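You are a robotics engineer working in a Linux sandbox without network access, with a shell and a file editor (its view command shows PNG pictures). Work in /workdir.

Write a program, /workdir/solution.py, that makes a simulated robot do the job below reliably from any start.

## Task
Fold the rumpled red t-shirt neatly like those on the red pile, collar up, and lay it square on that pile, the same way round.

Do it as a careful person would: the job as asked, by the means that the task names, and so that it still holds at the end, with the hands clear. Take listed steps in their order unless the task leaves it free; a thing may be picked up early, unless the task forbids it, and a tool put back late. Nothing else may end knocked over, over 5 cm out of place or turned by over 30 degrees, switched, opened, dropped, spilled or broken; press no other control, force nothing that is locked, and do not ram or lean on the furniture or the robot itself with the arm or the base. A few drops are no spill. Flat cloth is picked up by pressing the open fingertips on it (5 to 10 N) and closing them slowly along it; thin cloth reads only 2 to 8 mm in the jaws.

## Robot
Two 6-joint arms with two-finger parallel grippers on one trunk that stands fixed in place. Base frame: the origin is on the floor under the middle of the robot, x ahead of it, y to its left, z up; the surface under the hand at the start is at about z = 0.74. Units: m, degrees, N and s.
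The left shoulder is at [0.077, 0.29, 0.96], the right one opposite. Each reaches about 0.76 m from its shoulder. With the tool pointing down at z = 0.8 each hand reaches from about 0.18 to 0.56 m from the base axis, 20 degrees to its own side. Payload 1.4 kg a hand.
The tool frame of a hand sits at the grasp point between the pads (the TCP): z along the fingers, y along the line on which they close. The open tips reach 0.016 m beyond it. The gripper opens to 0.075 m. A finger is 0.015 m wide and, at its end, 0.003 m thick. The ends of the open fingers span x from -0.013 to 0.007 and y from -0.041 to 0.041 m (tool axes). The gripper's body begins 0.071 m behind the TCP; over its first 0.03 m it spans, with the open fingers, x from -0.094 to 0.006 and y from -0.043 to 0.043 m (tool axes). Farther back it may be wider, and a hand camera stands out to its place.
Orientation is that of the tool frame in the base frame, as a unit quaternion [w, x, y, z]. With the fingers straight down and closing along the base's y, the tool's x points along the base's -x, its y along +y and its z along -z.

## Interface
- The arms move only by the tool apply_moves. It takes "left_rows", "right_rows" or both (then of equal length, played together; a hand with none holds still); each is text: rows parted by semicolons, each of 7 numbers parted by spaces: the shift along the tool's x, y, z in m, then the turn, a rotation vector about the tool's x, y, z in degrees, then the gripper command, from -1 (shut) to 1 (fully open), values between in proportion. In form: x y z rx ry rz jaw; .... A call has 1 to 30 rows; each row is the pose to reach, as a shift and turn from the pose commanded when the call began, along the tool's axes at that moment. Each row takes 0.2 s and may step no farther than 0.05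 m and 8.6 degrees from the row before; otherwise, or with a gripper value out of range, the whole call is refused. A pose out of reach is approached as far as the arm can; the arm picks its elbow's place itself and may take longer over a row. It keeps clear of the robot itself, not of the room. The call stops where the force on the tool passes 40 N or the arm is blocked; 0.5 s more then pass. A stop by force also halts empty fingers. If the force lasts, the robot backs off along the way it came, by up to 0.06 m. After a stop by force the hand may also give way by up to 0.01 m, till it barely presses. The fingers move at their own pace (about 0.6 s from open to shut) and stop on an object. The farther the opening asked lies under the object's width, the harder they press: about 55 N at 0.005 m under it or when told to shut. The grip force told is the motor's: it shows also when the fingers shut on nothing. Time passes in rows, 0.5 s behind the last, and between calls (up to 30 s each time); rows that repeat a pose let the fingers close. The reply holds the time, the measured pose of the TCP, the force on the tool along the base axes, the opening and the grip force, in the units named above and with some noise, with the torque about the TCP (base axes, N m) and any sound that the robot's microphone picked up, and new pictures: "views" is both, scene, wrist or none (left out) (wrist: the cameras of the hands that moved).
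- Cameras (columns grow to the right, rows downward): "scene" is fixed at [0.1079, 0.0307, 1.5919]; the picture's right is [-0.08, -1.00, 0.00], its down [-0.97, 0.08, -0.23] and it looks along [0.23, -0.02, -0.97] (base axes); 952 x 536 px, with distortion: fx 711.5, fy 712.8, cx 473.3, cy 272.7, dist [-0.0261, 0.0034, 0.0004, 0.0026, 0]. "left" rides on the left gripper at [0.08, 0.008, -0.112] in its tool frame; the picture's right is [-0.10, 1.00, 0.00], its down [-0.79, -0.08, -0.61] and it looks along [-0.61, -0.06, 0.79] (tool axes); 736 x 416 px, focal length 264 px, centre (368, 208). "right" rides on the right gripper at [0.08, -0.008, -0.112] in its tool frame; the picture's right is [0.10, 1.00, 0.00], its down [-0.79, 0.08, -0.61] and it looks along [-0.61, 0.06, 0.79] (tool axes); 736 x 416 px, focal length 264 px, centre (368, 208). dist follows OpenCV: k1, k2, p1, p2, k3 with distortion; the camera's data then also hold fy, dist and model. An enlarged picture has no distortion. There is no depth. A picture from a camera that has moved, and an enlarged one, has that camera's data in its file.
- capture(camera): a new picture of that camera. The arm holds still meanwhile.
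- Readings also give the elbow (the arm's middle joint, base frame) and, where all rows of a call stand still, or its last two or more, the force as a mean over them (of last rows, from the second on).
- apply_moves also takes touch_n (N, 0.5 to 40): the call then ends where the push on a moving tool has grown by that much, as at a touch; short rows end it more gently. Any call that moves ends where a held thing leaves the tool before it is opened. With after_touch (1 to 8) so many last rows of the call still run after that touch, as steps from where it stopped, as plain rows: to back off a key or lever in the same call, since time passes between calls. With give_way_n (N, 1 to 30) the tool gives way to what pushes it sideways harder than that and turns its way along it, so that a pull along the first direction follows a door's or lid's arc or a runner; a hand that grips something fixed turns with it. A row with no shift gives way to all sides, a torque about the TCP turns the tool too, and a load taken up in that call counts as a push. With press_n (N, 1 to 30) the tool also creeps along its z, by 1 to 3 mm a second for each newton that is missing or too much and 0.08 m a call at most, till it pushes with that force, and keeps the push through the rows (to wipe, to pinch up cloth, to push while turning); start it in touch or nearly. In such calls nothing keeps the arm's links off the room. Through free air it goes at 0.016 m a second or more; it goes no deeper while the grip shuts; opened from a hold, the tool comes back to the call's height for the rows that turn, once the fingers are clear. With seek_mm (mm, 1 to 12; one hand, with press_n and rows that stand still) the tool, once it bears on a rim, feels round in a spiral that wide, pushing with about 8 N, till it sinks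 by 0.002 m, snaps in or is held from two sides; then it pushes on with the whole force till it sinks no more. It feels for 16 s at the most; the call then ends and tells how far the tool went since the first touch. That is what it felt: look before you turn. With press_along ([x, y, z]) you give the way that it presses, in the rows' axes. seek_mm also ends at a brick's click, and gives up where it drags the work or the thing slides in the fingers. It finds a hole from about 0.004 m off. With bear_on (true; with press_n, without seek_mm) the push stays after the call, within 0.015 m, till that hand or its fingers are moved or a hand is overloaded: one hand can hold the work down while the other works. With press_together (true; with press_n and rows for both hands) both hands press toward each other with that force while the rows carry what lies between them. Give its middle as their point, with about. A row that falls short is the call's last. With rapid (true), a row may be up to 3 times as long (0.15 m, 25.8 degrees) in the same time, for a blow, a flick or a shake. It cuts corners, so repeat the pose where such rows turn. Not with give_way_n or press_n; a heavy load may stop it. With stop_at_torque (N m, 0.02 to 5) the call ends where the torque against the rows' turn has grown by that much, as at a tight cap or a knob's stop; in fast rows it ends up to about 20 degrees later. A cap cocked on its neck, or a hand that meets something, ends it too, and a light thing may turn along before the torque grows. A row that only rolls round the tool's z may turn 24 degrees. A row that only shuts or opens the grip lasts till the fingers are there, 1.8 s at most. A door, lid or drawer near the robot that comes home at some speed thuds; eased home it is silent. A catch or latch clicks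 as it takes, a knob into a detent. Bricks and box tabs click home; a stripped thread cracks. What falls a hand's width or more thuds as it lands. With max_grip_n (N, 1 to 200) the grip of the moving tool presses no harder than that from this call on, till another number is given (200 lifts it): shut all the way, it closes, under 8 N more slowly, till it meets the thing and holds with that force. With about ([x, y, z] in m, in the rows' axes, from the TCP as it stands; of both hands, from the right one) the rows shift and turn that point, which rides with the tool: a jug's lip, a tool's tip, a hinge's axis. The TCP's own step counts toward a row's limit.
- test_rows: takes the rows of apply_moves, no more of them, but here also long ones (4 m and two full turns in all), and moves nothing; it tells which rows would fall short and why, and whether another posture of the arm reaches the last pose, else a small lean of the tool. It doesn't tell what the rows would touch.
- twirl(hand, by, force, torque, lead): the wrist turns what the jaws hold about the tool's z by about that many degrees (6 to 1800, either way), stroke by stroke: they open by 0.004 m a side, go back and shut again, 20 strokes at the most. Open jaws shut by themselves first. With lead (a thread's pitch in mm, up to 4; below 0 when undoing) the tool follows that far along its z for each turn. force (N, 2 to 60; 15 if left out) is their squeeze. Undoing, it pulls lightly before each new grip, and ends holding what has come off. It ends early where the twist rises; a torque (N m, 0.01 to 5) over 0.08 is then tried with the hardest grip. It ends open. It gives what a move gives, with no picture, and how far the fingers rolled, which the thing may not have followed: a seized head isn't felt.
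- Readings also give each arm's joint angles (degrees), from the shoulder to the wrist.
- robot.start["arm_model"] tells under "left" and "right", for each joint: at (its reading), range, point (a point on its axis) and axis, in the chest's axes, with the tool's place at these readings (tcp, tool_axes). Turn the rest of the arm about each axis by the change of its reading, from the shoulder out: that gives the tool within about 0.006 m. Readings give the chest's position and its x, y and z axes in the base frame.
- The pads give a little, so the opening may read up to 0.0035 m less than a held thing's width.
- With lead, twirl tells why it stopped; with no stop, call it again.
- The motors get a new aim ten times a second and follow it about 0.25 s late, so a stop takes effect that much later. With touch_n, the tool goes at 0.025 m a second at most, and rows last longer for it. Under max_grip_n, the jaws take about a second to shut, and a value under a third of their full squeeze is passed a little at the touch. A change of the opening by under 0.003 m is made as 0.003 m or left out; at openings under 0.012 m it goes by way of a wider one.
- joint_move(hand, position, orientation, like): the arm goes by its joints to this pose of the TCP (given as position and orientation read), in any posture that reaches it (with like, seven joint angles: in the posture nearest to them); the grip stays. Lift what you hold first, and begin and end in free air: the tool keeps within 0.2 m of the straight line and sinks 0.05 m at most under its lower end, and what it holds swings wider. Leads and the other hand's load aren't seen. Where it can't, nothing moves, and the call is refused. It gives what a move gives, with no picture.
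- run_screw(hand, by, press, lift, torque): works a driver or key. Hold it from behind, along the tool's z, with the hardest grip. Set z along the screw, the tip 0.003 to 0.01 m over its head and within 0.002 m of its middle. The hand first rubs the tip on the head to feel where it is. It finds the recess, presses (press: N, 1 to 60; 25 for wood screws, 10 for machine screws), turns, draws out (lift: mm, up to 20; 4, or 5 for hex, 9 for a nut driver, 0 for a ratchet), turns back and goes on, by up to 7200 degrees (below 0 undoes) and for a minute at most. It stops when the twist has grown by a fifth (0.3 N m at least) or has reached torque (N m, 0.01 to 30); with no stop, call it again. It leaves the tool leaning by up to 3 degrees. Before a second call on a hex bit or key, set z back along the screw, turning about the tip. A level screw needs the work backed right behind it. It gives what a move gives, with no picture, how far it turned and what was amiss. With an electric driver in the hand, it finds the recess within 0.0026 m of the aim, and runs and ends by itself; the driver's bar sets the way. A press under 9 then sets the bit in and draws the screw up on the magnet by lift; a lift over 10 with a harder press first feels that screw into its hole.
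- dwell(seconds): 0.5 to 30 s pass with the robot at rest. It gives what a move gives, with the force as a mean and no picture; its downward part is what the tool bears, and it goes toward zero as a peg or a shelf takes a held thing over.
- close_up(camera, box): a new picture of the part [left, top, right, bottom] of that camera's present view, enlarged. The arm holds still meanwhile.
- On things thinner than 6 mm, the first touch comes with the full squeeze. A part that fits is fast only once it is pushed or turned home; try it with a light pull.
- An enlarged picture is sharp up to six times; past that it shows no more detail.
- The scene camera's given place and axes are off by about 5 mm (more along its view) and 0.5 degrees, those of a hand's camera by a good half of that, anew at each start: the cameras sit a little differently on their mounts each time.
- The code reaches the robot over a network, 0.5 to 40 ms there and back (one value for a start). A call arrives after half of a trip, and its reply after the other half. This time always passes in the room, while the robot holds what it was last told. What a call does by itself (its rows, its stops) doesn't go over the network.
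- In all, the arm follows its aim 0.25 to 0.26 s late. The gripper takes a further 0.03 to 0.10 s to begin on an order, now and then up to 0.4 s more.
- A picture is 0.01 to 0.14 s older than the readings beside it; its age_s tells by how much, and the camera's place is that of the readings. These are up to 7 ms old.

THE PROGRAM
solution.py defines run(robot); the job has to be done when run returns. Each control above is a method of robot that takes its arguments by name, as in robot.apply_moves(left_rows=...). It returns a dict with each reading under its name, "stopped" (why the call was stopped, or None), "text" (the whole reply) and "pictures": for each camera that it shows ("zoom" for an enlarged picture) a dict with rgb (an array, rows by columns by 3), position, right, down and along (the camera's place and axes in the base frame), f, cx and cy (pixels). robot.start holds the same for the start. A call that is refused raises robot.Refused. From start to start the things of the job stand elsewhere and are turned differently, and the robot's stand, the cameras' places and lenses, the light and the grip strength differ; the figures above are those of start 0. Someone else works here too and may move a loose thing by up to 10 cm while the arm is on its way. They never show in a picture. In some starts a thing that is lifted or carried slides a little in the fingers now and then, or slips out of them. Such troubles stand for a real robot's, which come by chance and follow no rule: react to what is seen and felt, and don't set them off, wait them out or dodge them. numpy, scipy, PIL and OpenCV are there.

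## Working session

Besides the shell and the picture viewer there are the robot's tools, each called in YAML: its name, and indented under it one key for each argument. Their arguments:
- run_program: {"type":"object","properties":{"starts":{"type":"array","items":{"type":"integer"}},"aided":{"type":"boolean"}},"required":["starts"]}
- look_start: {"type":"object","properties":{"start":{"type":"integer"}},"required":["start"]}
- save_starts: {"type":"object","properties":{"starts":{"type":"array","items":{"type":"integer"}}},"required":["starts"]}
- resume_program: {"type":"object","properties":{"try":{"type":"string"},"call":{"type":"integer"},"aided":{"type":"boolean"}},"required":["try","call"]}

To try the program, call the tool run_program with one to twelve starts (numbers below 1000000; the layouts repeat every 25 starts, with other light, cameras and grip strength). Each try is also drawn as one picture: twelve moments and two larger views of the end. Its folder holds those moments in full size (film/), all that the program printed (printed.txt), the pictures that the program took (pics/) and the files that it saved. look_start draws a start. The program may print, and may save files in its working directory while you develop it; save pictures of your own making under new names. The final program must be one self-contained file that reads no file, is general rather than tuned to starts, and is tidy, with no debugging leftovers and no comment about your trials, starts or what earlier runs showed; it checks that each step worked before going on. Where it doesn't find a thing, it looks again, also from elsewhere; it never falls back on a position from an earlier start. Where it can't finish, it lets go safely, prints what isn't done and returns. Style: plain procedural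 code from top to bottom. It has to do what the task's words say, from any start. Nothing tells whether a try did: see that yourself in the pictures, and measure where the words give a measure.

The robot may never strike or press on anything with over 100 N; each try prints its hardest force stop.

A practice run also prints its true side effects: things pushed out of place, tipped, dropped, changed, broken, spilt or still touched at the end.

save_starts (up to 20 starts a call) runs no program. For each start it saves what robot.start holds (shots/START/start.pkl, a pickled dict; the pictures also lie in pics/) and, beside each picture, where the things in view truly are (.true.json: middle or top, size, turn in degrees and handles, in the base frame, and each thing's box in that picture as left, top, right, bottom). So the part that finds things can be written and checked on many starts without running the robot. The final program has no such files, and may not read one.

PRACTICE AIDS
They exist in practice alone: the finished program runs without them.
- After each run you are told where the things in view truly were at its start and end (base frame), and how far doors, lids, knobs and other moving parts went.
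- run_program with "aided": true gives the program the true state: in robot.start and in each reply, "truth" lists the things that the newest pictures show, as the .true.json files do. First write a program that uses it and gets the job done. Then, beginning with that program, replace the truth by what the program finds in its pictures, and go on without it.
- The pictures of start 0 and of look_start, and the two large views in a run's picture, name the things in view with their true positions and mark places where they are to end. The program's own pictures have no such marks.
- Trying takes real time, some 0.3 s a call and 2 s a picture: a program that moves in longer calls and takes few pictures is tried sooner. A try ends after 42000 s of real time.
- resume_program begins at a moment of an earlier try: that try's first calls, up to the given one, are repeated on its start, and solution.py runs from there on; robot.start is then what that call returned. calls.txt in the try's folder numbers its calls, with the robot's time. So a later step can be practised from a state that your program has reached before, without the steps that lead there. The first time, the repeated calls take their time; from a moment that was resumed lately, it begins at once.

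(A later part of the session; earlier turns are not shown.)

```bash
cd /workdir; cat src/a_head.py src/f_plan.py
```

```text
"""Folds the rumpled t-shirt like those on the pile and lays it on that pile.

The shirt is opened and smoothed by hanging it from both hands and drawing it onto the table: by its
cuffs, then by its hem. Hung from one fold line and laid down to and fro, it becomes a strip with
both sides turned under. Lifted across its middle, the strip doubles, and so it is laid on the pile.
Every step is chosen from a fresh look at the shirt, so a step that fails is made good.
"""
import cv2
import numpy as np
from scipy.spatial import cKDTree
from scipy.spatial.transform import Rotation

# The robot. A pose is: fingertip x, y, z, yaw, lean toward x, lean toward y, opening.
HANDS = ("left", "right")
SIDE = {"left": 1, "right": -1}
BASE = {"left": np.array([0.06, 0.3, 0.96]), "right": np.array([0.06, -0.3, 0.96])}
JOINT_LOW = np.array([-148, -88, 20, -88, 2, -118])
JOINT_HIGH = np.array([173, 118, 175, 88, 178, 118])
TRUNK = np.array([0.163, 0.42, 0.85])
RADII = np.array([0.015, 0.035, 0.06, 0.025, 0.04, 0.04, 0.05, 0.045, 0.055, 0.065, 0.05])
TIP = 0.017
FINGER_EDGE = 0.0003
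EMPTY_JAWS = 0.0012
HEM_LAYERS = 0.0021
TWO_LAYERS = 0.0028
THREE_LAYERS = 0.005
PARKS = {"left": (0.2, 0.56), "right": (0.14, -0.58)}
LEANS = np.array([(x, y) for x in range(-80, 81, 10) for y in range(-80, 81, 10) if np.hypot(x, y) < 87], float)
LEVEL_LEANS = np.array([(along, across) for along in range(-35, 41, 5) for across in (-1, 0, 1)], float)

# The table and the shirts. Places on a shirt are reckoned from the hull of its printed boat.
TABLE = 0.74
TABLE_SIZE = np.array([0.55, 0.9])
PILE_TO_TABLE_MIDDLE = (0.06, 0.3)
PILE_HEIGHT = 0.042
FOLDED_SIZE = np.array([0.222, 0.182])
ROUNDED_RIM = 0.003
HALF_BODY = 0.157
STRIP_WIDTH = 0.164
SIDE_FOLD = 0.076
LAST_FOLD = -0.051
MOST_MISS = 0.025
MOST_STICKING_OUT = 0.015
MOST_CREASE = 0.06
HULL_TO_MIDDLE = 0.08
PRINT_AREA = 0.0036
MOST_ROUNDS = 60

# Ways to lay down cloth that hangs from both hands, reckoned from where the hands end: (toward the
# cloth, to the left). A path's places are: toward the cloth, height, and how much higher one hand is.
BY_CORNERS = {"span": 0.37, "path": [(0.325, 0.4, 0.04), (0.28, 0.32, 0.04), (0.1, 0.125, 0.02), (0, 0.03, -0.02)],
              "covers": [(-0.03, 0.2), (-0.01, -0.18), (0.1, -0.18), (0.22, 0.19), (0.22, -0.1), (0.35, 0)]}
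BY_CUFFS = {"span": 0.42, "path": [(0.33, 0.36, 0), (0.31, 0.29, 0), (0.08, 0.09, 0), (0, 0.02, 0)],
            "covers": [(q, k * t) for q, t in ((-0.06, 0.05), (-0.04, 0.21), (0.05, 0.22), (0.17, 0.16), (0.3, 0.15)) for k in (1, -1)]}
BY_HEM = {"span": 0.29, "path": [(0.435, 0.44, 0), (0.415, 0.395, 0), (0.21, 0.21, 0), (0.06, 0.06, 0), (0, 0.014, 0)],
          "covers": [(q, k * t) for q, t in ((0, 0.14), (0.12, 0.16), (0.25, 0.185), (0.35, 0.17), (0.4, 0.06)) for k in (1, -1)]}
BY_RIM = dict(BY_CUFFS, span=0.44, path=[(0.35, 0.43, 0), (0.33, 0.32, 0), (0.08, 0.09, 0), (0, 0.02, 0)])
BY_FOLD = {"span": 0.11, "path": [(0.225, 0.315, 0), (0.22, 0.205, 0), (0.03, 0.05, 0), (0, 0.02, 0)],
           "covers": [(q, t) for q in (-0.04, 0.1, 0.235) for t in (-0.13, 0.13)]}
TO_AND_FRO = {"span": 0.38, "path": [(-0.03, 0.335, 0), (-0.025, 0.293, 0), (0.116, 0.153, 0), (0.21, 0.141, 0),
                                     (0.146, 0.136, 0), (0.035, 0.045, 0), (0, 0.017, 0)],
              "covers": [(q, t) for q in (-0.025, 0.17) for t in np.linspace(-0.22, 0.22, 9)]}
ONTO_PILE = [(0.122, 0.293), (0.119, 0.246), (0.03, 0.18), (-0.057, 0.094), (-0.092, 0.057)]

# Charts are views from straight above, in which each cell holds what is seen there.
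CELL = 0.002
GRID = np.stack(np.meshgrid(np.arange(0.1, 0.95, CELL), np.arange(-0.8, 0.8, CELL), indexing="ij"), -1)
UNSEEN, OTHER, BLUE, PALE, RED = range(5)

state = {}
import os, re, time, pickle  # dbg
np.set_printoptions(precision=3, suppress=True, linewidth=200)  # dbg
T0 = time.time()  # dbg
def dbg(*a): print(f"[{time.time()-T0:.0f}|{state['reply'].get('time_s')}]", *a, file=open("log.txt", "a"))  # dbg
def which(): return int(re.search(r"start(\d+)", os.getcwd()).group(1))  # dbg
def V(name): return {**dict(redo=0, once=0, strip=0, attempt=0), **VARIANTS.get(int(os.environ.get("VAR", which() // 100 % 10)), {})}[name]  # dbg
VARIANTS = {7: dict(attempt=1), 8: dict(redo=1), 1: dict(once=1), 2: dict(strip=1, once=1)}  # dbg
def keep(name, **k): state["kept"] = state.get("kept", 0) + 1; pickle.dump(dict(k, state={a: b for a, b in state.items() if a not in ("robot", "last", "steps")}), open(f"k{state['kept']:02d}_{name}.pkl", "wb"))  # dbg


# ---------------------------------------------------------------- plane geometry

def unit(v):
    v = np.asarray(v, float)
    return v / (length(v)[..., None] + 1e-12)


def length(v):
    return np.sqrt(np.einsum("...i,...i", v, v))


def way(angle):
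    return np.stack([np.cos(np.radians(angle)), np.sin(np.radians(angle))], -1)


def heading(v):
    return np.degrees(np.arctan2(v[..., 1], v[..., 0]))


def wrap(angle, period=360):
    return (angle + period / 2) % period - period / 2


def into(frame, points):
    """Points as (ahead, to the left) in a frame, which is (x, y, heading)."""
    return (points - frame[:2]) @ way([frame[2], frame[2] + 90]).T


def out_of(frame, points):
    return frame[:2] + np.asarray(points) @ way([frame[2], frame[2] + 90])


def ahead_of(frame, by):
    return np.r_[out_of(frame, [by, 0]), frame[2]]


def inside(frame, size, points):
    """How far the points lie inside the rectangle of that size around the frame."""
    margins = size / 2 - np.abs(into(frame, points))
    return np.minimum(margins[..., 0], margins[..., 1])


def bearing(hand, point):
    return heading(point[..., :2] - BASE[hand][:2])


# ---------------------------------------------------------------- where to lay the shirt

def lack(room, scale=0.012):
    """A cost that is small where there is room to spare and grows fast where it is lacking."""
    return (1.5 * np.logaddexp(0, -room / scale)) ** 2


def reach_cost(hand, points, height=0.0, yaw=None):
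    """How hard it is to get the fingertips to places. With a yaw, they are to pinch there."""
    radius = length(points - BASE[hand][:2])
    cost = lack(radius - 0.14 - 0.15 * height) + lack(points[..., 0] - 0.205)
    if yaw is None:
        return cost + lack(0.755 - np.hypot(radius, TABLE + height - BASE[hand][2])) + lack(from_wall(points) - 0.005)
    choices = []
    for turn in np.arange(-45, 46, 7.5):
        # The hand reaches farther by leaning along its jaws, if its body has room for that before the trunk.
        askew = wrap(yaw + turn - bearing(hand, points), 180)
        room = (points[..., 0] - 0.2 - 0.095 * way(bearing(hand, points) + askew)[..., 0]) / 0.045
        choices.append((turn / 15) ** 2 + lack(0.535 + 0.125 * way(askew)[..., 0] * np.clip(room, -0.9, 1) - radius))
    cost += np.min(choices, 0)
    cost += lack(-inside(state["pile"], FOLDED_SIZE, points) - 0.035) + lack(inside(state["table"], TABLE_SIZE, points) - 0.015)
    return cost + lack(from_wall(points) - 0.07 - 0.05 * np.abs(np.sin(np.radians(yaw - state["table"][2]))))


def pair_cost(left, right, height=0.0, yaw=None):
    """The same for both hands. Each has to stay on its own side of the other's arm, or low under its elbow."""
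    cost, crossed = 0, True
    for hand, own, other in (("left", left, right), ("right", right, left)):
        along, between = unit(own - BASE[hand][:2]), other - own
        aside = SIDE[hand] * (along[..., 1] * between[..., 0] - along[..., 0] * between[..., 1])
        beyond = (along * between).sum(-1)
        beside = lack(np.hypot(aside, np.maximum(beyond, 0)) - np.minimum(0.15, 0.7 * length(between)))
        under = np.where((beyond < -0.3) & (height < 0.17), 3 + lack(aside + 0.06), np.inf)
        cost = cost + reach_cost(hand, own, height, yaw) + np.minimum(beside, under)
        crossed = crossed & (aside < 0) & (beside < under)
    return cost + 100 * crossed


def frame_between(points):
    """The frame midway between the hands' places that has the left one to its left."""
    return np.r_[(points["left"][:2] + points["right"][:2]) / 2, wrap(heading(points["left"] - points["right"]) - 90)]


def berth():
    """Where the pile has to lie for the left hand to reach its far edge: where it is, or farther to the left."""
    pile, shifts = state["pile"], np.arange(0, 0.26, 0.01)
    corners = out_of(pile, np.c_[np.full(len(shifts), ONTO_PILE[0][0]), shifts + 0.05])
    radii = length(corners - BASE["left"][:2])
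    return np.r_[out_of(pile, [0, shifts[np.argmin(np.abs(radii - 0.744))] * (radii[0] > 0.787)]), pile[2]]


def plan(points, lay, side, next_grips, upper="left"):
    """Where to end a lay begun at the places, so that the shirt lies free, in view and in reach for a next grip, and the cost."""
    start, held = frame_between(points), length((points["left"] - points["right"])[:2])
    frames = np.mgrid[0.21:0.74:0.015, -0.36:0.5:0.02, -97.5:98:7.5].reshape(3, -1).T
    frames = frames[inside(state["table"], TABLE_SIZE, frames[:, :2]) > 0]
    ahead, aside = side * way(frames[:, 2]), way(frames[:, 2] + 90)
    turn = np.abs(wrap(frames[:, 2] - start[2]))
    cost = (turn / 90) ** 2 + lack(100 - turn, 8)
    for toward, height, _ in (lay["path"][0], max(lay["path"][1:]), lay["path"][-1]):
        middle = frames[:, :2] + toward * ahead
        spans = (held, min(held + 0.1, lay["span"])) if lay is BY_RIM else [lay["span"]]
        cost += np.max([pair_cost(middle + span / 2 * aside, middle - span / 2 * aside, height) for span in spans], 0)
    frames, ahead, aside, cost = (values[cost < cost.min() + 25] for values in (frames, ahead, aside, cost))
    places = [frames[:, :2] + toward * ahead + left * aside for toward, left in lay["covers"]]
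    middle = np.mean(places, 0)
    cost += (length(middle - state["table"][:2]) / 0.25) ** 2
    pile = state["pile"]
    if lay is TO_AND_FRO:
        pile = berth()
        collar = frames[:, 2] + 90 * SIDE[upper]
        askew, roll = np.abs(wrap(collar - pile[2])), np.abs(wrap(collar - 90 - bearing("right", middle)))
        cost += (askew / 40) ** 2 + lack(80 - askew, 8) + np.minimum(((roll - 108) / 12) ** 2, 3)
        cost += lack(0.56 - length(middle + 0.12 * way(collar - 90) - BASE["right"][:2]))
    for place in places:
        on_pile = np.maximum(*inside(pile, FOLDED_SIZE, np.array([place, (place + middle) / 2])))
        cost += np.minimum(lack(-on_pile - 0.015), 5 + 250 * np.maximum(on_pile, 0) if lay in (BY_CORNERS, BY_CUFFS, BY_RIM) else 60)
        cost += lack(from_wall(place) - 0.01)
        cost += 0.3 * lack(inside(state["table"], TABLE_SIZE, place)) + 0.03 * lack(value_at(state["in view"], place), 0.03)
    choices = []
    for grips in next_grips:
        left, right = (frames[:, :2] + toward * ahead + left * aside for toward, left in grips[:2])
        choices.append(1.5 * pair_cost(left, right, 0, frames[:, 2] + side * grips[2]))
    cost += np.min(choices, 0) if choices else 0
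    dbg("plan", start, "->", frames[cost.argmin()], "side", side, "cost", cost.min().round(1))  # dbg
    return frames[cost.argmin()], cost.min()


def assign(pairs, yaw=None):
    """Of pairs of places, the easiest to pinch, shared out among the hands, and its cost."""
    choices = [dict(zip(HANDS, pair[::order])) for pair in pairs for order in (1, -1)]
    costs = [pair_cost(c["left"], c["right"], 0, frame_between(c)[2] if yaw is None else yaw) for c in choices]
    return choices[int(np.argmin(costs))], min(costs)


# ---------------------------------------------------------------- taking the shirt up and laying it down

def grip_stance(points, yaw, opening, later, give=20, inward=(0, 0), floor=0):
    """Pinching poses at the places, each hand that way round which also suits the later (frame, height, span)s, and their cost."""
    middle = np.mean(list(points.values()), 0)
    leans = {hand: lean * unit(middle - points[hand]) for hand, lean in zip(points, inward)}
    found = []
    for flips in np.ndindex(*[2] * len(points)):
        yaws = {hand: yaw + 180 * flip for hand, flip in zip(points, flips)}
        wishes = {hand: pose_at(points[hand] + state["bias"][hand], floor, yaws[hand], opening, leans[hand]) for hand in points}
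        goals, strain = stance(wishes, level=True, give=give)
        cost = strain
        for frame, height, span in later if strain < 80 else ():
            tilts = {hand: (yaws[hand] - frame_between(points)[2], 0, 0) for hand in HANDS}
            cost += 0.5 * min(stance(side_by_side(frame, height, span, tilts), give=give)[1], 60)
        found.append((cost + 100 * (strain >= 80), strain, goals))
    cost, strain, goals = min(found, key=lambda f: f[0])
    dbg("stance", {h: g[3:6].round() for h, g in goals.items()}, [(round(float(f[0])), round(float(f[1]))) for f in found])  # dbg
    return goals if strain < 55 else None, cost


def aim(chart, points, goals):
    """Hovers over the goals and corrects their places and tilts by the hands' own pictures. Fails if the shirt has been moved."""
    hovers = {hand: pose_at(points[hand], 0.06, goal[3], goal[6]) for hand, goal in goals.items()}
    if len(hovers) == 2:
        across = points["left"] - points["right"]
        for hand in HANDS:
            hovers[hand][:2] += SIDE[hand] * max(0.11 - length(across) / 2, 0) * unit(across)
    hovers = stance(hovers)[0]
    if not (travel(hovers) or travel(hovers)):
        return False
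    offsets = {}
    for hand in goals:
        picture = take_picture(hand)
        error, fit = register(hand, picture, chart)
        keep("aim", hand=hand, picture=picture, chart=chart, point=points[hand])  # dbg
        dbg("register", hand, "offset", -error[:3], np.degrees(error[3:]).round(1), "fit", round(fit, 2))  # dbg
        if fit > 0.55 and length(error[:2] + state["offset"]) < 0.05:
            offsets[hand] = -error[:2]
            yaw = goals[hand][3]
            goals[hand][4:6] -= np.clip(0.8 * np.degrees(error[3:5]) @ way(yaw), -4, 4) * way(yaw + 90)
    state["misfits"] = 0 if offsets else state["misfits"] + 1
    if offsets:
        state["offset"] = state["offset"] + np.clip(np.mean(list(offsets.values()), 0) - state["offset"], -state["doubt"], state["doubt"])
        state["doubt"] = max(0.7 * state["doubt"], 0.006)
    for hand, goal in goals.items():
        state["bias"][hand] = np.clip(offsets.get(hand, state["offset"]) - state["offset"], -0.015, 0.015)
        goal[:2] = points[hand] + state["offset"] + state["bias"][hand] - 0.00015 * goal[4:6]
        goal[:] = turned_to_reach(hand, goal)
    return state["misfits"] != 1


def gather(goals, middle, needs):
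    """Pinches till each hand holds the thickness of cloth that it needs, and tells whether they all do.

    After a miss, a hand tries nearer to the cloth's middle. Hands that are in each other's way try farther apart.
    """
    hands = list(goals)
    move(raised(goals, 0.05))
    for tries_left in (2, 1, 0):
        if not press(goals, 16 if max(needs.values()) > TWO_LAYERS else 10):
            for hand, goal in goals.items():
                goal[:2] += 0.007 * SIDE[hand] * unit((state["left"] - state["right"])[:2])
            continue
        for hand in goals if tries_left == 2 and not state["covered"] else ():
            note_touch(hand)
        shut_along(goals)
        move(raised(goals, 0.025, 0))
        goals = {h: goals[h] for h in goals if not holds(h) or state["reply"][h + "_width"] < needs[h]}
        if not goals or not tries_left:
            break
        for hand, goal in goals.items():
            goal[:2] += 0.007 * (not holds(hand)) * unit(middle - goal[:2])
            goal[6] = min(goal[6] + 0.01, max(goal[6], 0.06))
        move(raised(goals, 0.012, 0), raised(goals, 0.018, 0.03), raised(goals, 0.026))
    return not goals and all(map(holds, hands))


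def grasp(shirt, points, goals, **needs):
    """Takes the shirt at the places, and tells whether the hands hold it."""
    if goals is None or not (aim(shirt["chart"], points, goals) or any(map(holds, HANDS))):
        return False
    return gather(goals, shirt["points"].mean(0), {hand: needs.get(hand, EMPTY_JAWS) for hand in goals})


def side_by_side(frame, height, span, tilts, rise=0.0):
    """Wished poses for hands that hold cloth on either side of a frame, the left one higher by the rise.

    A hand's tilt is its yaw and leans in the frame. Each makes up for its own bias, as seen at its last pinch.
    """
    wishes = {}
    for hand, side in SIDE.items():
        yaw, lean = frame[2] + tilts[hand][0], out_of(frame * [0, 0, 1], tilts[hand][1:])
        wishes[hand] = pose_at(out_of(frame, [0, side * span / 2]), height + side * rise / 2, yaw, 0, lean)
        wishes[hand][:2] += state["bias"][hand]
    return wishes


def hold():
    """The frame between the hands, their distance and their tilts in that frame."""
    points = {hand: state[hand][:2] - state["offset"] - state["bias"][hand] for hand in HANDS}
    frame = frame_between(points)
    tilts = {hand: np.r_[state[hand][3] - frame[2], into(frame * [0, 0, 1], state[hand][4:6])] for hand in HANDS}
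    return frame, length(points["left"] - points["right"]), tilts


def hang_and_lay(lay, end, side):
    """Lifts the shirt till it hangs taut between the hands, and draws it onto the table along the lay's path.

    The hands come down upright. If they hold a fold line, they turn their jaws square to it, so that its ends are not bent.
    """
    start, span, pinched = hold()
    tilts = {hand: (tilt[0] - wrap(tilt[0] - 90, 180) * (lay is TO_AND_FRO), 0, 0) for hand, tilt in pinched.items()}
    toward, height, rise = lay["path"][0]
    top = ahead_of(end, side * toward)
    span = max(span, 0.335) if lay is BY_CORNERS else span + 0.01 * (lay is TO_AND_FRO)
    halfway = start + np.r_[(top - start)[:2], wrap(top[2] - start[2])] / 2
    wishes = [side_by_side(halfway, 0.58 * height, span, tilts), side_by_side(top, height, span, tilts, rise)]
    if (move(*stances(wishes)) or move(*stances(wishes[1:]))) and all(map(holds, HANDS)):
        span = tauten(min(lay["span"], span + 0.1) if lay is BY_RIM else lay["span"] + 0.01 * (lay is not BY_CORNERS))
    legs = stances(side_by_side(ahead_of(end, side * toward), height, span, tilts, rise) for toward, height, rise in lay["path"])
    legs[:0] = legs[:1] * 3
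    for skipped in (0, 4, -2, -1):
        if not any(map(holds, HANDS)) or move(*legs[skipped:]) or state["left"][2] < TABLE + 0.06:
            break


def relay(shirt, points, yaw, opening, lay, side, end, **needs):
    """Takes the shirt up at two places and lays it down anew. Tells whether the hands could get to them."""
    later = [(ahead_of(end, side * toward), height, lay["span"]) for toward, height, _ in (lay["path"][0], lay["path"][-1])]
    goals = grip_stance(points, yaw, opening, later)[0]
    if goals is None:
        return False
    if lay is TO_AND_FRO:
        # Fingers that lean across the fold line clamp the cloth behind their tips.
        points = {hand: points[hand] + 0.0005 * (goals[hand][4:6] @ way(yaw + 90)) * way(yaw + 90) for hand in HANDS}
    if grasp(shirt, points, goals, **needs) or lay is BY_HEM and all(map(holds, HANDS)):
        hang_and_lay(lay, end, side)
    let_go()
    return True


def trailing_side(points, shirt):
    """On which side of the line between the hands most of the shirt lies: 1 beyond it, -1 before it."""
    return 1 if into(frame_between(points), shirt["points"].mean(0))[0] > 0 else -1
```

```bash
cd /workdir; cat src/b_arm.py src/c_move.py; cat dev/skew.py; cat /tmp/bulge.py
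```

```text
# ---------------------------------------------------------------- the arms' postures

def tool_axes(poses):
    angles = np.radians(np.atleast_2d(poses)[:, 3:6])
    zero = np.zeros(len(angles))
    lean = Rotation.from_rotvec(np.c_[angles[:, 2], -angles[:, 1], zero])
    yaw = Rotation.from_rotvec(np.c_[zero, zero, angles[:, 0]])
    return lean.as_matrix() @ yaw.as_matrix() * [-1, 1, -1]


def measured(hand):
    reply = state["reply"]
    axes = Rotation.from_quat(np.roll(reply[hand + "_orientation"], -1)).as_matrix()
    lean = unit(axes[:2, 2]) * np.degrees(np.arccos(np.clip(-axes[2, 2], -1, 1)))
    pose = np.r_[reply[hand + "_position"] + TIP * axes[:, 2], 0, lean, reply[hand + "_width"]]
    yaw = -heading((tool_axes(pose)[0].T @ axes)[:, 0])
    pose[3] = bearing(hand, pose) + wrap(yaw - bearing(hand, pose))
    return pose


def arm_shape(hand, poses):
    """The room left in the joints, as a length, and the centres of balls that cover hand and arm."""
    poses = np.atleast_2d(poses)
    axes, tip, up = tool_axes(poses), poses[:, :3], np.array([0, 0, 1.0])
    wrist = tip - axes @ [0.044, 0, 0.1665 + TIP]
    out = unit((wrist - BASE[hand]) * [1, 1, 0])
    across = np.cross(up, out)
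    pitch = np.arctan2((axes[:, :, 2] * out).sum(1), axes[:, 2, 2]) % (2 * np.pi)
    link = out * np.sin(pitch)[:, None] + up * np.cos(pitch)[:, None]
    motor = np.cross(link, across)
    shoulder, knuckle = BASE[hand] + 0.02 * out, wrist - 0.0738 * link
    span = length(knuckle - shoulder)
    bend = np.arccos(np.clip((span**2 - 0.264**2 - 0.2522**2) / (2 * 0.264 * 0.2522), -1, 1))
    swing = np.arctan2(((knuckle - shoulder) * out).sum(1), knuckle[:, 2] - shoulder[:, 2])
    swing -= np.arctan2(0.2522 * np.sin(bend), 0.264 + 0.2522 * np.cos(bend))
    elbow = shoulder + 0.264 * (out * np.sin(swing)[:, None] + up * np.cos(swing)[:, None])
    roll = np.arctan2(-(axes[:, :, 1] * motor).sum(1), -(axes[:, :, 0] * motor).sum(1))
    joints = np.degrees(np.c_[-SIDE[hand] * np.arctan2(out[:, 1], out[:, 0]), swing, bend + 0.24,
                              pitch - swing - bend - 0.24, np.arccos((axes[:, :, 2] * across).sum(1)), roll])
    slack = np.minimum(np.minimum(joints - JOINT_LOW, JOINT_HIGH - joints).min(1) / 500, 0.512 - span)
    balls = [tip + axes @ p for p in ([0, 0, -0.015], [-0.02, 0, -0.06], [-0.044, 0, -0.105], [0.08, 0, -0.133])]
    balls += [wrist, wrist + 0.062 * motor] + [knuckle + k * (elbow - knuckle) for k in (0, 0.33, 0.66, 1)]
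    return slack, np.stack(balls + [(elbow + shoulder) / 2], 1)


def levers(hand, pose):
    """How far the fingertips rise or sink for each radian of the shoulder, the elbow and the first two joints of the wrist."""
    balls = arm_shape(hand, pose)[1][0]
    out, motor = way(bearing(hand, balls[4])), unit(balls[5] - balls[4])
    return np.r_[(pose[:2] - [BASE[hand][:2], balls[9, :2], balls[6, :2]]) @ out, np.cross(motor, pose[:3] - balls[4])[2]]


def sag(hand, pose):
    """How much lower the fingertips truly are than they read, going by the heights at which they have met the table."""
    arms, heights = state["touches"][hand][:, :4], state["touches"][hand][:, 4]
    return levers(hand, pose) @ np.linalg.solve(arms.T @ arms + 0.0035 * np.eye(4), arms.T @ heights)


def note_touch(hand):
    """Notes the height at which the hand presses on the cloth, unless that is too far off to be the table's."""
    pose = measured(hand)
    slope = tool_axes(pose)[0, 2, 0]
    height = pose[2] - TABLE - max(-0.007 * slope, 0.013 * slope) - 0.0025
    dbg("touch", hand, round(height * 1000), "expected", round(sag(hand, pose) * 1000))  # dbg
    if abs(height - sag(hand, pose)) < 0.022:
        state["touches"][hand] = np.vstack([state["touches"][hand], np.r_[levers(hand, pose), height]])


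def from_wall(points):
    """How far points lie before the wall behind the table. Till the table is found, the arms stay near."""
    if "table" not in state:
        return 0.62 - points[..., 0]
    return TABLE_SIZE[0] / 2 - (points[..., :2] - state["table"][:2]) @ way(state["table"][2])


def clearance(hand, poses, stretch=0.0):
    """How far each pose is from the wall, the table, the pile, the robot's own body and, plus the stretch, a joint's end."""
    slack, balls = arm_shape(hand, poses)
    wall = from_wall(balls) - RADII - 0.015
    trunk = length(np.maximum(np.abs(balls) - TRUNK, 0)) - RADII
    table = balls[:, 2:, 2] - TABLE - RADII[2:] * 0.8
    if "pile" in state:
        beside = np.maximum(-inside(state["pile"], FOLDED_SIZE, balls[:, 2:, :2] - state["offset"]), 0)
        table = np.minimum(table, np.hypot(beside, balls[:, 2:, 2] - TABLE - PILE_HEIGHT) - RADII[2:])
    posts = balls[:, :6, None] - list(BASE.values())
    posts[..., 2] = np.maximum(posts[..., 2] - 0.2, 0)
    posts = length(posts).min(2) - RADII[:6] - 0.055
    return np.minimum(slack + stretch, np.concatenate([wall, trunk, table, posts], 1).min(1))


def arms_apart(left, right):
    """The gaps between two arms, given as their balls. Elbows get more room, as they lag when the hands rise."""
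    radii = RADII + 0.02 * (np.arange(len(RADII)) > 7)
    return (length(left[..., :, None, :] - right[..., None, :, :]) - radii - radii[:, None]).min((-2, -1))


def leaned(hand, poses, checked):
    """The poses, each with the least further lean that makes it reachable and, unless that is checked already, clear."""
    further = np.arange(-60, 96, 5.0)
    tries = np.repeat(poses[:, None], len(further), 1)
    tries[..., 4:6] += further[:, None] * way(bearing(hand, poses))[:, None]
    room = arm_shape(hand, tries.reshape(-1, 7))[0] + 0.002 if checked else clearance(hand, tries.reshape(-1, 7))
    return tries[np.arange(len(poses)), np.argmax(np.minimum(room, 0.004).reshape(len(poses), -1) - np.abs(further) * 2e-5, 1)]


def turned_to_reach(hand, pose):
    """The pose, turned about the vertical by as little as brings it within reach."""
    turns = np.arange(-30, 31, 3.0)
    tries = np.array([np.r_[pose[:3], pose[3] + turn, out_of([0, 0, turn], pose[4:6]), pose[6]] for turn in turns])
    return tries[np.argmax(np.minimum(clearance(hand, tries), 0.003) - np.abs(turns) * 1e-4)]


def postures(hand, wish, level, before, give):
    """Poses at the wished fingertip place, with their costs. Level ones set both fingertips down within 2 mm.

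    However a hand leans, its jaws are to close across the wished yaw, give or take so many degrees.
    """
    usual = bearing(hand, wish) if before is None else before[hand][3]
    wish = np.r_[wish[:3], usual + wrap(wish[3] - usual), wish[4:]]
    yaws = wish[3] + give * np.linspace(-2.25, 2.25, 13 if level else 7)
    leans = np.tile(LEANS, (len(yaws), 1, 1))
    if level:
        leans = np.array([out_of([0, 0, yaw], LEVEL_LEANS * [1, 0.11 / wish[6]]) for yaw in yaws])
    poses = np.tile(wish, (*leans.shape[:2], 1))
    poses[..., 3], poses[..., 4:6] = yaws[:, None], leans
    poses = poses.reshape(-1, 7)
    cost = length((poses - wish)[:, 3:6] / [give, 35, 35]) ** 2
    if level:
        cost += 1.5 * np.tile(np.abs(LEVEL_LEANS[:, 1]), len(yaws))
    askew = poses[:, 3] - heading(poses[:, 4:6])
    roll = wrap(heading(way(askew) * np.c_[np.cos(np.radians(length(poses[:, 4:6]))), np.ones(len(poses))]) - askew)
    poses[:, 3] += roll
    cost += (roll / 40) ** 2 + np.maximum(0.015 - clearance(hand, poses, 0.008 * level), 0) * 1500
    cost += np.maximum(np.abs(poses[:, 3] - bearing(hand, wish)) - 120, 0)
    if before is not None:
        cost += length((poses - before[hand])[:, 4:6] / 70) ** 2
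    best = np.argsort(cost)[:70]
    return poses[best], cost[best]


def stance(wishes, level=False, before=None, give=20):
    """Reachable poses for one hand or both, as like the wished ones as may be, and how awkward they are."""
    poses, costs = zip(*[postures(hand, wishes[hand], level, before, give) if hand in wishes else (state[hand][None], np.zeros(1))
                         for hand in HANDS])
    gap = arms_apart(arm_shape("left", poses[0])[1][:, None], arm_shape("right", poses[1])[1])
    cost = costs[0][:, None] + costs[1] + np.maximum(0.015 - gap, 0) * 1500
    best = np.unravel_index(np.argmin(cost), cost.shape)
    chosen = {hand: choices[k] for hand, choices, k in zip(HANDS, poses, best) if hand in wishes}
    return {hand: pose + np.eye(7)[2] * sag(hand, pose) for hand, pose in chosen.items()}, cost[best]


def stances(all_wishes, give=20):
    """The legs of a move through these wishes, with postures that follow smoothly on one another."""
    legs = [present()]
    for wishes in all_wishes:
        legs.append(dict(stance(wishes, before=legs[-1], give=give)[0], step=0.04))
    return legs[1:]


# ---------------------------------------------------------------- moving

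def play(paths, rapid=False):
    """Sends the hands along their paths, a pose a row. Tells whether they got to the end."""
    for hand, path in paths.items():  # dbg
        if clearance(hand, path).min() < 0: dbg("!! tight", hand, path[clearance(hand, path).argmin()], clearance(hand, path).min().round(3))  # dbg
    if least_gap(paths) < 0.003: dbg("!! arms", least_gap(paths).round(3))  # dbg
    for first in range(0, len(next(iter(paths.values()))), 30):
        rows = {}
        for hand, path in paths.items():
            part = np.vstack([state[hand], path[first:first + 30]])
            axes = tool_axes(part)
            tcp = part[:, :3] - TIP * axes[:, :, 2]
            turn = np.degrees(Rotation.from_matrix(axes[0].T @ axes).as_rotvec())
            numbers = np.c_[(tcp - tcp[0]) @ axes[0], turn, np.clip(part[:, 6] / 0.0375 - 1, -1, 1)]
            rows[hand + "_rows"] = ";".join(" ".join(f"{v:.5f}" for v in row) for row in numbers[1:])
        try:
            reply = state["reply"] = state["robot"].apply_moves(rapid=rapid, **rows)
        except state["robot"].Refused as refusal:
            print("A move was refused:", refusal)
            return False
        cut_short = reply["stopped"] or "out of reach" in reply["text"] or "now the measured one" in reply["text"]
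        for hand, path in paths.items():
            end = path[first:first + 30][-1]
            state[hand] = np.r_[measured(hand)[:6], state[hand][6]] if cut_short else end
        dbg("   ", *[f"|{h[0]} {measured(h)[:3]} {measured(h)[3:6].round()} e={((measured(h) - state[h])[:3] * 1000).round()} F={reply[h + '_contact_force']} w={reply[h + '_width']}" for h in paths], [l for l in reply["text"].split("\n") if l and not l.startswith(("time_s", "left_", "right_", "chest", "left joints", "right joints"))] or "")  # dbg
        if cut_short:
            return False
    return True


def route(legs):
    """Cuts legs into rows. A leg maps hands to their next poses, and may give the "step" of a row and say that it is "checked"."""
    paths = {hand: [state[hand]] for hand in HANDS if any(hand in leg for leg in legs)}
    limits = []
    for leg in legs:
        step = leg.get("step", 0.044)
        turn = 7.5 * max(step / 0.044, 1)
        ways = {hand: leg.get(hand, path[-1]) - path[-1] for hand, path in paths.items()}
        count = int(max(max(length(w[:3]) / step, length(w[3:6]) / turn) for w in ways.values()) + 0.99) or 1
        limits += [1.1 * turn] * count
        for hand, path in paths.items():
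            path.extend(leaned(hand, path[-1] + np.outer(np.arange(1, count + 1) / count, ways[hand]), "checked" in leg))
    turns = [Rotation.from_matrix(tool_axes(path)) for path in paths.values()]
    parts = (np.degrees(np.max([(t[:-1].inv() * t[1:]).magnitude() for t in turns], 0)) // limits + 1).astype(int)
    times = np.concatenate([k + np.arange(1, n + 1) / n for k, n in enumerate(parts)])
    return {hand: np.stack([np.interp(times, np.arange(len(path)), column) for column in np.transpose(path)], 1)
            for hand, path in paths.items()}


def least_gap(paths):
    return arms_apart(*[arm_shape(hand, paths.get(hand, state[hand]))[1] for hand in HANDS]).min()


def move(*legs):
    return play(route(legs))


def pose_at(point, height, yaw, opening=0.0, lean=(0, 0)):
    """A pose over a place on the charts, which lie a little off from where the hands reckon they are."""
    if inside(state["pile"], FOLDED_SIZE, point) > -0.02 and height > 0:
        height = max(height, PILE_HEIGHT + 0.012)
    point = point - max(0.035 - from_wall(point), 0) * way(state["table"][2])
    return np.r_[point + state["offset"], TABLE + height, yaw, lean, opening]


def raised(poses, by, opening=None):
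    return {hand: np.r_[p[:2], p[2] + by, p[3:6], p[6] if opening is None else opening] for hand, p in poses.items()}


def present(hands=HANDS):
    return {hand: state[hand] for hand in hands}


def travel(goals, first=()):
    """Swings empty hands round their shoulders to the goals, clear above all that lies on the table."""
    legs = [{} for _ in range(4)]
    for hand, goal in goals.items():
        ends = np.array([first[-1].get(hand, state[hand]) if first else state[hand], goal])
        radii, angles = length(ends[:, :2] - BASE[hand][:2]), bearing(hand, ends)
        far = length(ends[1, :2] - ends[0, :2]) > 0.06
        for leg, share, least in zip(legs, (0, 0.33, 0.67, 1), (0.1, 0.15, 0.15, 0.1)):
            blend = np.array([1 - share, share])
            leg[hand] = blend @ ends
            leg[hand][:3] = *(BASE[hand][:2] + blend @ radii * way(blend @ angles)), max(leg[hand][2], TABLE + least * far)
    found = []
    for order in ([HANDS], [["left"], ["right"]], [["right"], ["left"]])[:2 * len(goals) - 1]:
        swing = [dict({h: leg[h] for h in hands if h in leg}, step=0.075) for hands in order for leg in legs]
        found.append(route([*first, *swing, goals]))
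        if least_gap(found[-1]) > 0.003:
            break
    return play(max(found, key=lambda paths: round(least_gap(paths), 3)), rapid=True)


def unwind(hand, goal):
    """Brings an arm that is caught in a wrong posture to the goal by its joints."""
    robot, axes = state["robot"], tool_axes(goal)[0]
    try:
        state["reply"] = robot.joint_move(hand=hand, position=(goal[:3] - TIP * axes[:, 2]).tolist(), like=list(robot.start[hand + "_joint angles"]),
                                          orientation=np.roll(Rotation.from_matrix(axes).as_quat(), 1).tolist())
        dbg("!! unwound", hand, measured(hand), goal, state["reply"]["text"])  # dbg
        state[hand] = np.r_[(measured(hand) if state["reply"]["stopped"] else goal)[:6], state[hand][6]]
    except robot.Refused as refusal:
        print("A move was refused:", refusal)


def park(first=()):
    """Takes both arms out of the scene camera's view of the table."""
    goals = {}
    for hand in HANDS:
        place = np.array(PARKS[hand])
        if length(state[hand][:2] - place) > 0.02:
            roll = np.clip(state[hand][3] - bearing(hand, place), -70, 70)
            goals[hand] = np.r_[place, TABLE + 0.22, bearing(hand, place) + roll, 0, 0, 0.035]
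    if goals and not travel(goals, first):
        for hand, goal in goals.items():
            if not travel({hand: goal}):
                unwind(hand, goal)
    for hand in goals:
        if length((measured(hand) - state[hand])[:6] / [1, 1, 1, 300, 300, 300]) > 0.02:
            dbg("!! resync", hand, measured(hand) - state[hand])  # dbg
            state[hand] = np.r_[measured(hand)[:6], state[hand][6]]


def let_go():
    """Opens the fingers a little where they are, draws them out of the cloth and parks the arms."""
    shut = present([hand for hand in HANDS if state[hand][6] == 0])
    legs = [raised(shut, by, 0.028) for by in (0.003, 0.006, 0.055) if shut]
    for hand in shut:
        legs[-1][hand][:2] -= 0.04 * tool_axes(shut[hand])[0, :2, 2]
    park(legs)


def holds(hand):
    return state[hand][6] == 0 and EMPTY_JAWS < state["reply"][hand + "_width"] < 0.02


def press(goals, force):
    """Presses the open fingertips on the cloth at the goals, and tells whether they got there."""
    lags = {hand: (measured(hand) - state[hand])[2] for hand in goals}
    lags = {hand: lag - np.clip(lag, -0.002, 0.002) for hand, lag in lags.items()}
    close = {hand: goal + np.eye(7)[2] * (0.002 + FINGER_EDGE * length(goal[4:6])) for hand, goal in goals.items()}
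    if not move(dict(raised(goals, 0.026), checked=True), dict(close, step=0.0075, checked=True)):
        return False
    for _ in range(9):
        pushes = {h: state["reply"][h + "_contact_force"][2] + 1500 * ((measured(h) - state[h])[2] - lags[h]) for h in goals}
        deeper = {h: state[h] - np.eye(7)[2] * np.clip((force - pushes[h]) / 2500, 0.002, 0.005) for h in goals if pushes[h] < force}
        if not deeper or not move(dict(deeper, checked=True)):
            break
    return True


def shut_along(hands):
    """Shuts the fingers along what they press on."""
    shut = raised(present(hands), -0.001, 0)
    for pose in shut.values():
        pose[:2] -= 0.002 * way(pose[3])
    move(*[dict(leg, checked=True) for leg in (shut, shut, raised(shut, 0.002))])
    if any(state["reply"][hand + "_width"] > 0.009 for hand in hands):
        move(dict(raised(present(hands), 0, 0), checked=True))


def between(left, right):
    """The true way from the right fingertips to the left ones, given the hands' poses."""
    return (left - right)[:3] - np.r_[state["bias"]["left"] - state["bias"]["right"], sag("left", left) - sag("right", right)]


def tauten(most):
    """Draws the hands apart till the cloth between them holds them back, and gives their distance."""
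    while True:
        across, span = between(state["left"], state["right"]), length(between(*map(measured, HANDS)))
        apart = {hand: state[hand] + np.r_[SIDE[hand] * 0.01 * unit(across), 0, 0, 0, 0] for hand in HANDS}
        apart = {hand: pose for hand, pose in apart.items() if from_wall(pose[:2] - state["offset"]) > 0.03}
        if length(across) - span > 0.009 or length(across) > most or not apart or not move(apart):
            return span

"""skew.py first-run: slack of the flap from askew pinches against the strip's bulge"""
import os,sys,pickle,glob,re,numpy as np; sys.path.insert(0,'/workdir'); import solution as S
from solution import *
S.dbg=lambda *a:0
rows=[]
for d in sorted(glob.glob('/workdir/runs/0[5-9]*'),key=lambda s:(int(s.split('start')[1])%25,s)):
    n=int(d.split('start')[1])
    if int(d[14:17])<int(sys.argv[1]) or not os.path.exists(d+'/log.txt'): continue
    L=open(d+'/log.txt').read().split('\n')
    looks={}
    for f in sorted(glob.glob(d+'/k*_look.pkl')):
        k=pickle.load(open(f,'rb')); looks[k['state']['reply']['time_s']]=k
    seen=set()
    for i,l in enumerate(L):
        if ' SIDES ' not in l: continue
        t0=float(re.search(r'\|([\d.]+)\]',l).group(1))
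        if t0 in seen: continue
        seen.add(t0); later=[t for t in looks if t>t0+1]
        if not later: continue
        t1=min(later); hd=float(re.search(r'SIDES \[([^\]]*)\]',l).group(1).split()[2]); frame=np.array(re.search(r'SIDES \[([^\]]*)\]',l).group(1).split(),float)
        P={}; W={}; top=False
        for m in L[i:]:
            if not m or float(re.search(r'\|([\d.]+)\]',m).group(1))>t1: break
            for h,p,a,w in re.findall(r'\|([lr]) \[([^\]]*)\] \[([^\]]*)\] e=\[[^\]]*\] F=\[[^\]]*\] w=([\d.]+)',m):
                p=np.array(p.split(),float); a=np.array(a.split(),float); w=float(w)
                if p[2]>1.0 and w<0.01 and P: top=True; W.setdefault(h,w)
                if not top and p[2]<0.79 and w>0.015: P[h]=(p,a,w)
        if len(P)<2 or not top: continue
        at={h:into(frame,P[h][0][:2]) for h in P}; hem,sho=sorted(P,key=lambda h:at[h][0]); side=np.sign(at[hem][1]+at[sho][1])
        line=heading(P[sho][0]-P[hem][0]); sk={h:wrap(P[h][1][0]-line,180) for h in P}
        e={h:side*P[h][2]*np.sin(np.radians(sk[h]))*1000 for h in P}; slack=e[hem]-e[sho]
        k=looks[t1]; state.clear(); state.update(k['state'])
        if k['mask'] is None: continue
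        sh=describe(k['chart'],k['mask'])
        if sh['neck'] is None: continue
        fr,pl=straightened(sh,np.arange(-0.06,0.13,0.02)); R=np.array([section(pl,0,a) for a in np.arange(-0.22,0.15,0.02)])
        if section(pl,1,0)[0]>-0.2: continue
        r=side*R[:,int(side>0)]; st=np.arange(-0.22,0.15,0.02); o=-side*R[:,int(side<0)]; w=r+o
        bulge=(w[:8].max()-np.median(w[8:]))*1000
        rows.append((e[hem],e[sho],bulge,n%25))
        print(d[14:],'L%d'%(n%25),'side %d'%side,'hem',hem,'skew %4.0f %4.0f'%(sk[hem],sk[sho]),'open %.0f %.0f'%(P[hem][2]*1000,P[sho][2]*1000),'w %.1f %.1f'%(W.get(hem,0)*1000,W.get(sho,0)*1000),'e %4.0f %4.0f'%(e[hem],e[sho]),'slack %4.0f'%slack,'bulge %3.0f'%bulge,'width %.0f'%(np.median(w[8:])*1000),'neck %3.0f'%(side*into(fr,sh['neck'])[1]*1000))
R=np.array(rows); print(np.linalg.lstsq(np.c_[R[:,:2],np.ones(len(R))],R[:,2],rcond=None)[0],np.corrcoef(R[:,0]-R[:,1],R[:,2])[0,1])
import os,sys,pickle,glob,re,numpy as np; sys.path.insert(0,'/workdir'); import solution as S
from solution import *
S.dbg=lambda *a:0
for d in sorted(glob.glob('/workdir/runs/0[5-7]*'),key=lambda s:(int(s.split('start')[1])%25,s)):
    n=int(d.split('start')[1]); 
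    if int(d[14:17])<int(sys.argv[1]) or not os.path.exists(d+'/log.txt'): continue
    if len(sys.argv)>2 and n%25 not in eval(sys.argv[2]): continue
    log=open(d+'/log.txt').read(); J=[l for l in log.split('\n') if 'JUDGE' in l]; finals=sorted(glob.glob(d+'/k*_final.pkl'))
    looks=sorted(glob.glob(d+'/k*_look.pkl'))
    for f in looks:
        k=pickle.load(open(f,'rb')); state.clear(); state.update(k['state'])
        if k['mask'] is None: continue
        sh=describe(k['chart'],k['mask'])
        if sh['neck'] is None: continue
        fr,pl=straightened(sh,np.arange(-0.08,0.13,0.02)); st=np.arange(-0.22,0.15,0.02)
        R=np.array([section(pl,0,a) for a in st]); w=np.ptp(R,axis=1)
        if not (0.13<np.median(w)<0.2 and section(pl,1,0)[0]<-0.2): continue
        corner=[inside(state['table'],TABLE_SIZE,out_of(fr,[-0.25,s*0.08])) for s in (-1,1)]
        nxt=[i for i,g in enumerate(finals) if g>f and not any(f<l<g for l in looks)]
        j=re.sub(r'\.\d+','',J[nxt[0]].split('JUDGE')[1]) if nxt and nxt[0]<len(J) else ''
        print(d[14:],n%25,os.path.basename(f)[:3],'hd %4.0f'%fr[2],'in %4.0f %4.0f'%tuple(np.array(corner)*1000),'bulge R %3.0f L %3.0f'%(-(R[:7,0].min()-np.median(R[7:,0]))*1000,(R[:7,1].max()-np.median(R[7:,1]))*1000),'neck %3.0f'%(into(fr,sh['neck'])[1]*1000),re.sub(r' +',' ',j)[:125])
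```

```bash
cd /workdir; timeout 500 python3 dev/skew.py 62 2>&1 | tail -120
```

```text
064_start7102 L2 side -1 hem r skew  -23   -7 open 37 37 w 3.2 3.2 e   14    4 slack   10 bulge  17 width 157 neck   7
069_start8102 L2 side -1 hem r skew  -14  -14 open 48 37 w 3.4 2.7 e   12    9 slack    3 bulge  16 width 168 neck  10
063_start6003 L3 side 1 hem r skew    1  -13 open 36 36 w 3.2 2.9 e    1   -8 slack    9 bulge   3 width 158 neck   3
064_start7108 L8 side 1 hem r skew   -0   -7 open 37 38 w 3.1 2.5 e   -0   -5 slack    5 bulge   5 width 160 neck   6
063_start6209 L9 side -1 hem r skew  -32   -2 open 37 38 w 3.4 3.1 e   20    2 slack   18 bulge   1 width 163 neck -19
063_start6209 L9 side -1 hem r skew  -31   -1 open 48 38 w 3.7 2.5 e   24    0 slack   24 bulge   1 width 174 neck -18
064_start7109 L9 side -1 hem r skew   46    1 open 48 38 w 3.1 2.9 e  -34   -1 slack  -34 bulge  18 width 158 neck  -3
064_start7134 L9 side -1 hem r skew  -31   -1 open 48 37 w 4.3 2.9 e   25    1 slack   24 bulge  11 width 157 neck -23
064_start7134 L9 side -1 hem r skew  -30   -0 open 37 37 w 3.6 2.9 e   19    0 slack   18 bulge   4 width 178 neck -21
069_start8109 L9 side -1 hem r skew  -31   -8 open 48 37 w 3.4 2.5 e   25    5 slack   19 bulge  13 width 163 neck  -8
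072_start30709 L9 side -1 hem r skew  -30   -0 open 37 37 w 3.3 2.4 e   18    0 slack   18 bulge   4 width 162 neck  -9
069_start8111 L11 side 1 hem r skew    0  -14 open 38 37 w 2.9 3.8 e    0   -9 slack    9 bulge  13 width 148 neck  -3
063_start6012 L12 side -1 hem r skew  -14  -13 open 37 37 w 3.4 3.1 e    9    9 slack    1 bulge   4 width 157 neck  -8
063_start6013 L13 side -1 hem l skew   13   12 open 37 37 w 3.6 2.9 e   -8   -8 slack   -1 bulge   2 width 155 neck  -7
063_start6013 L13 side -1 hem l skew   -1   13 open 37 37 w 3.8 2.6 e    1   -8 slack    9 bulge   6 width 162 neck   4
064_start7113 L13 side -1 hem l skew   13    6 open 38 37 w 3.5 2.6 e   -8   -4 slack   -5 bulge  12 width 153 neck  -5
069_start8113 L13 side -1 hem r skew  -23   -8 open 36 36 w 3.0 2.7 e   14    5 slack    9 bulge  23 width 157 neck   4
063_start6114 L14 side -1 hem r skew  -29    1 open 37 37 w 3.0 2.7 e   18   -1 slack   19 bulge   8 width 158 neck   3
063_start6214 L14 side 1 hem r skew   26  -34 open 47 37 w 2.5 3.4 e   21  -20 slack   42 bulge   2 width 152 neck  -6
063_start6214 L14 side -1 hem r skew  -25    4 open 48 38 w 2.8 3.4 e   21   -2 slack   23 bulge  -3 width 177 neck  -5
064_start7114 L14 side -1 hem r skew  -29    2 open 37 38 w 2.8 2.8 e   18   -1 slack   19 bulge  -2 width 165 neck   2
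064_start7139 L14 side -1 hem r skew   54  -19 open 48 37 w 3.9 2.8 e  -39   12 slack  -51 bulge  13 width 160 neck   0
069_start8114 L14 side -1 hem r skew  -29    1 open 37 37 w 2.9 2.7 e   18   -1 slack   18 bulge  10 width 156 neck  -0
072_start30714 L14 side -1 hem r skew  -30   -1 open 37 37 w 2.8 2.8 e   18    0 slack   18 bulge   9 width 168 neck  11
072_start955789 L14 side -1 hem r skew  -38   -1 open 37 37 w 2.7 2.7 e   23    1 slack   22 bulge  27 width 165 neck   6
064_start7115 L15 side -1 hem r skew  -14   -7 open 37 37 w 2.9 2.9 e    9    4 slack    4 bulge   4 width 165 neck   2
063_start6016 L16 side -1 hem r skew  -15    1 open 37 37 w 3.4 4.0 e    9   -1 slack   10 bulge  10 width 157 neck   2
062_start5019 L19 side -1 hem r skew  -31   -1 open 37 37 w 2.5 2.5 e   19    1 slack   18 bulge   1 width 160 neck   4
063_start6119 L19 side -1 hem r skew  -41    3 open 37 37 w 2.8 4.0 e   24   -2 slack   26 bulge  15 width 152 neck   7
064_start7119 L19 side -1 hem r skew  -35    2 open 37 37 w 2.9 3.4 e   21   -1 slack   22 bulge  19 width 160 neck   3
064_start7144 L19 side -1 hem r skew  -38   -1 open 37 37 w 2.7 3.6 e   22    1 slack   22 bulge  16 width 154 neck   2
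072_start30719 L19 side -1 hem r skew  -36    1 open 48 37 w 3.9 3.2 e   29   -0 slack   29 bulge  31 width 167 neck   3
063_start6122 L22 side -1 hem r skew  -29   -0 open 48 37 w 3.2 3.4 e   24    0 slack   23 bulge  16 width 160 neck -13
063_start6222 L22 side -1 hem r skew  -29   -0 open 57 37 w 3.5 2.9 e   28    0 slack   28 bulge  27 width 161 neck -15
063_start6222 L22 side -1 hem r skew  -28    1 open 48 37 w 3.2 3.0 e   23   -0 slack   23 bulge  16 width 167 neck -23
064_start7147 L22 side -1 hem r skew  -34   -9 open 37 38 w 2.8 3.2 e   21    6 slack   15 bulge   9 width 159 neck -18
069_start8122 L22 side -1 hem r skew  -34   -2 open 58 38 w 4.2 3.1 e   33    1 slack   31 bulge  12 width 151 neck -13
063_start6023 L23 side -1 hem r skew  -89  -89 open 46 46 w 2.9 2.6 e   45   46 slack   -0 bulge -16 width 341 neck -12
063_start6023 L23 side 1 hem r skew    1  -13 open 48 36 w 4.2 3.3 e    1   -8 slack    9 bulge  13 width 165 neck  -2
[-0.009 -0.235 10.259] 0.06023665492193172
```

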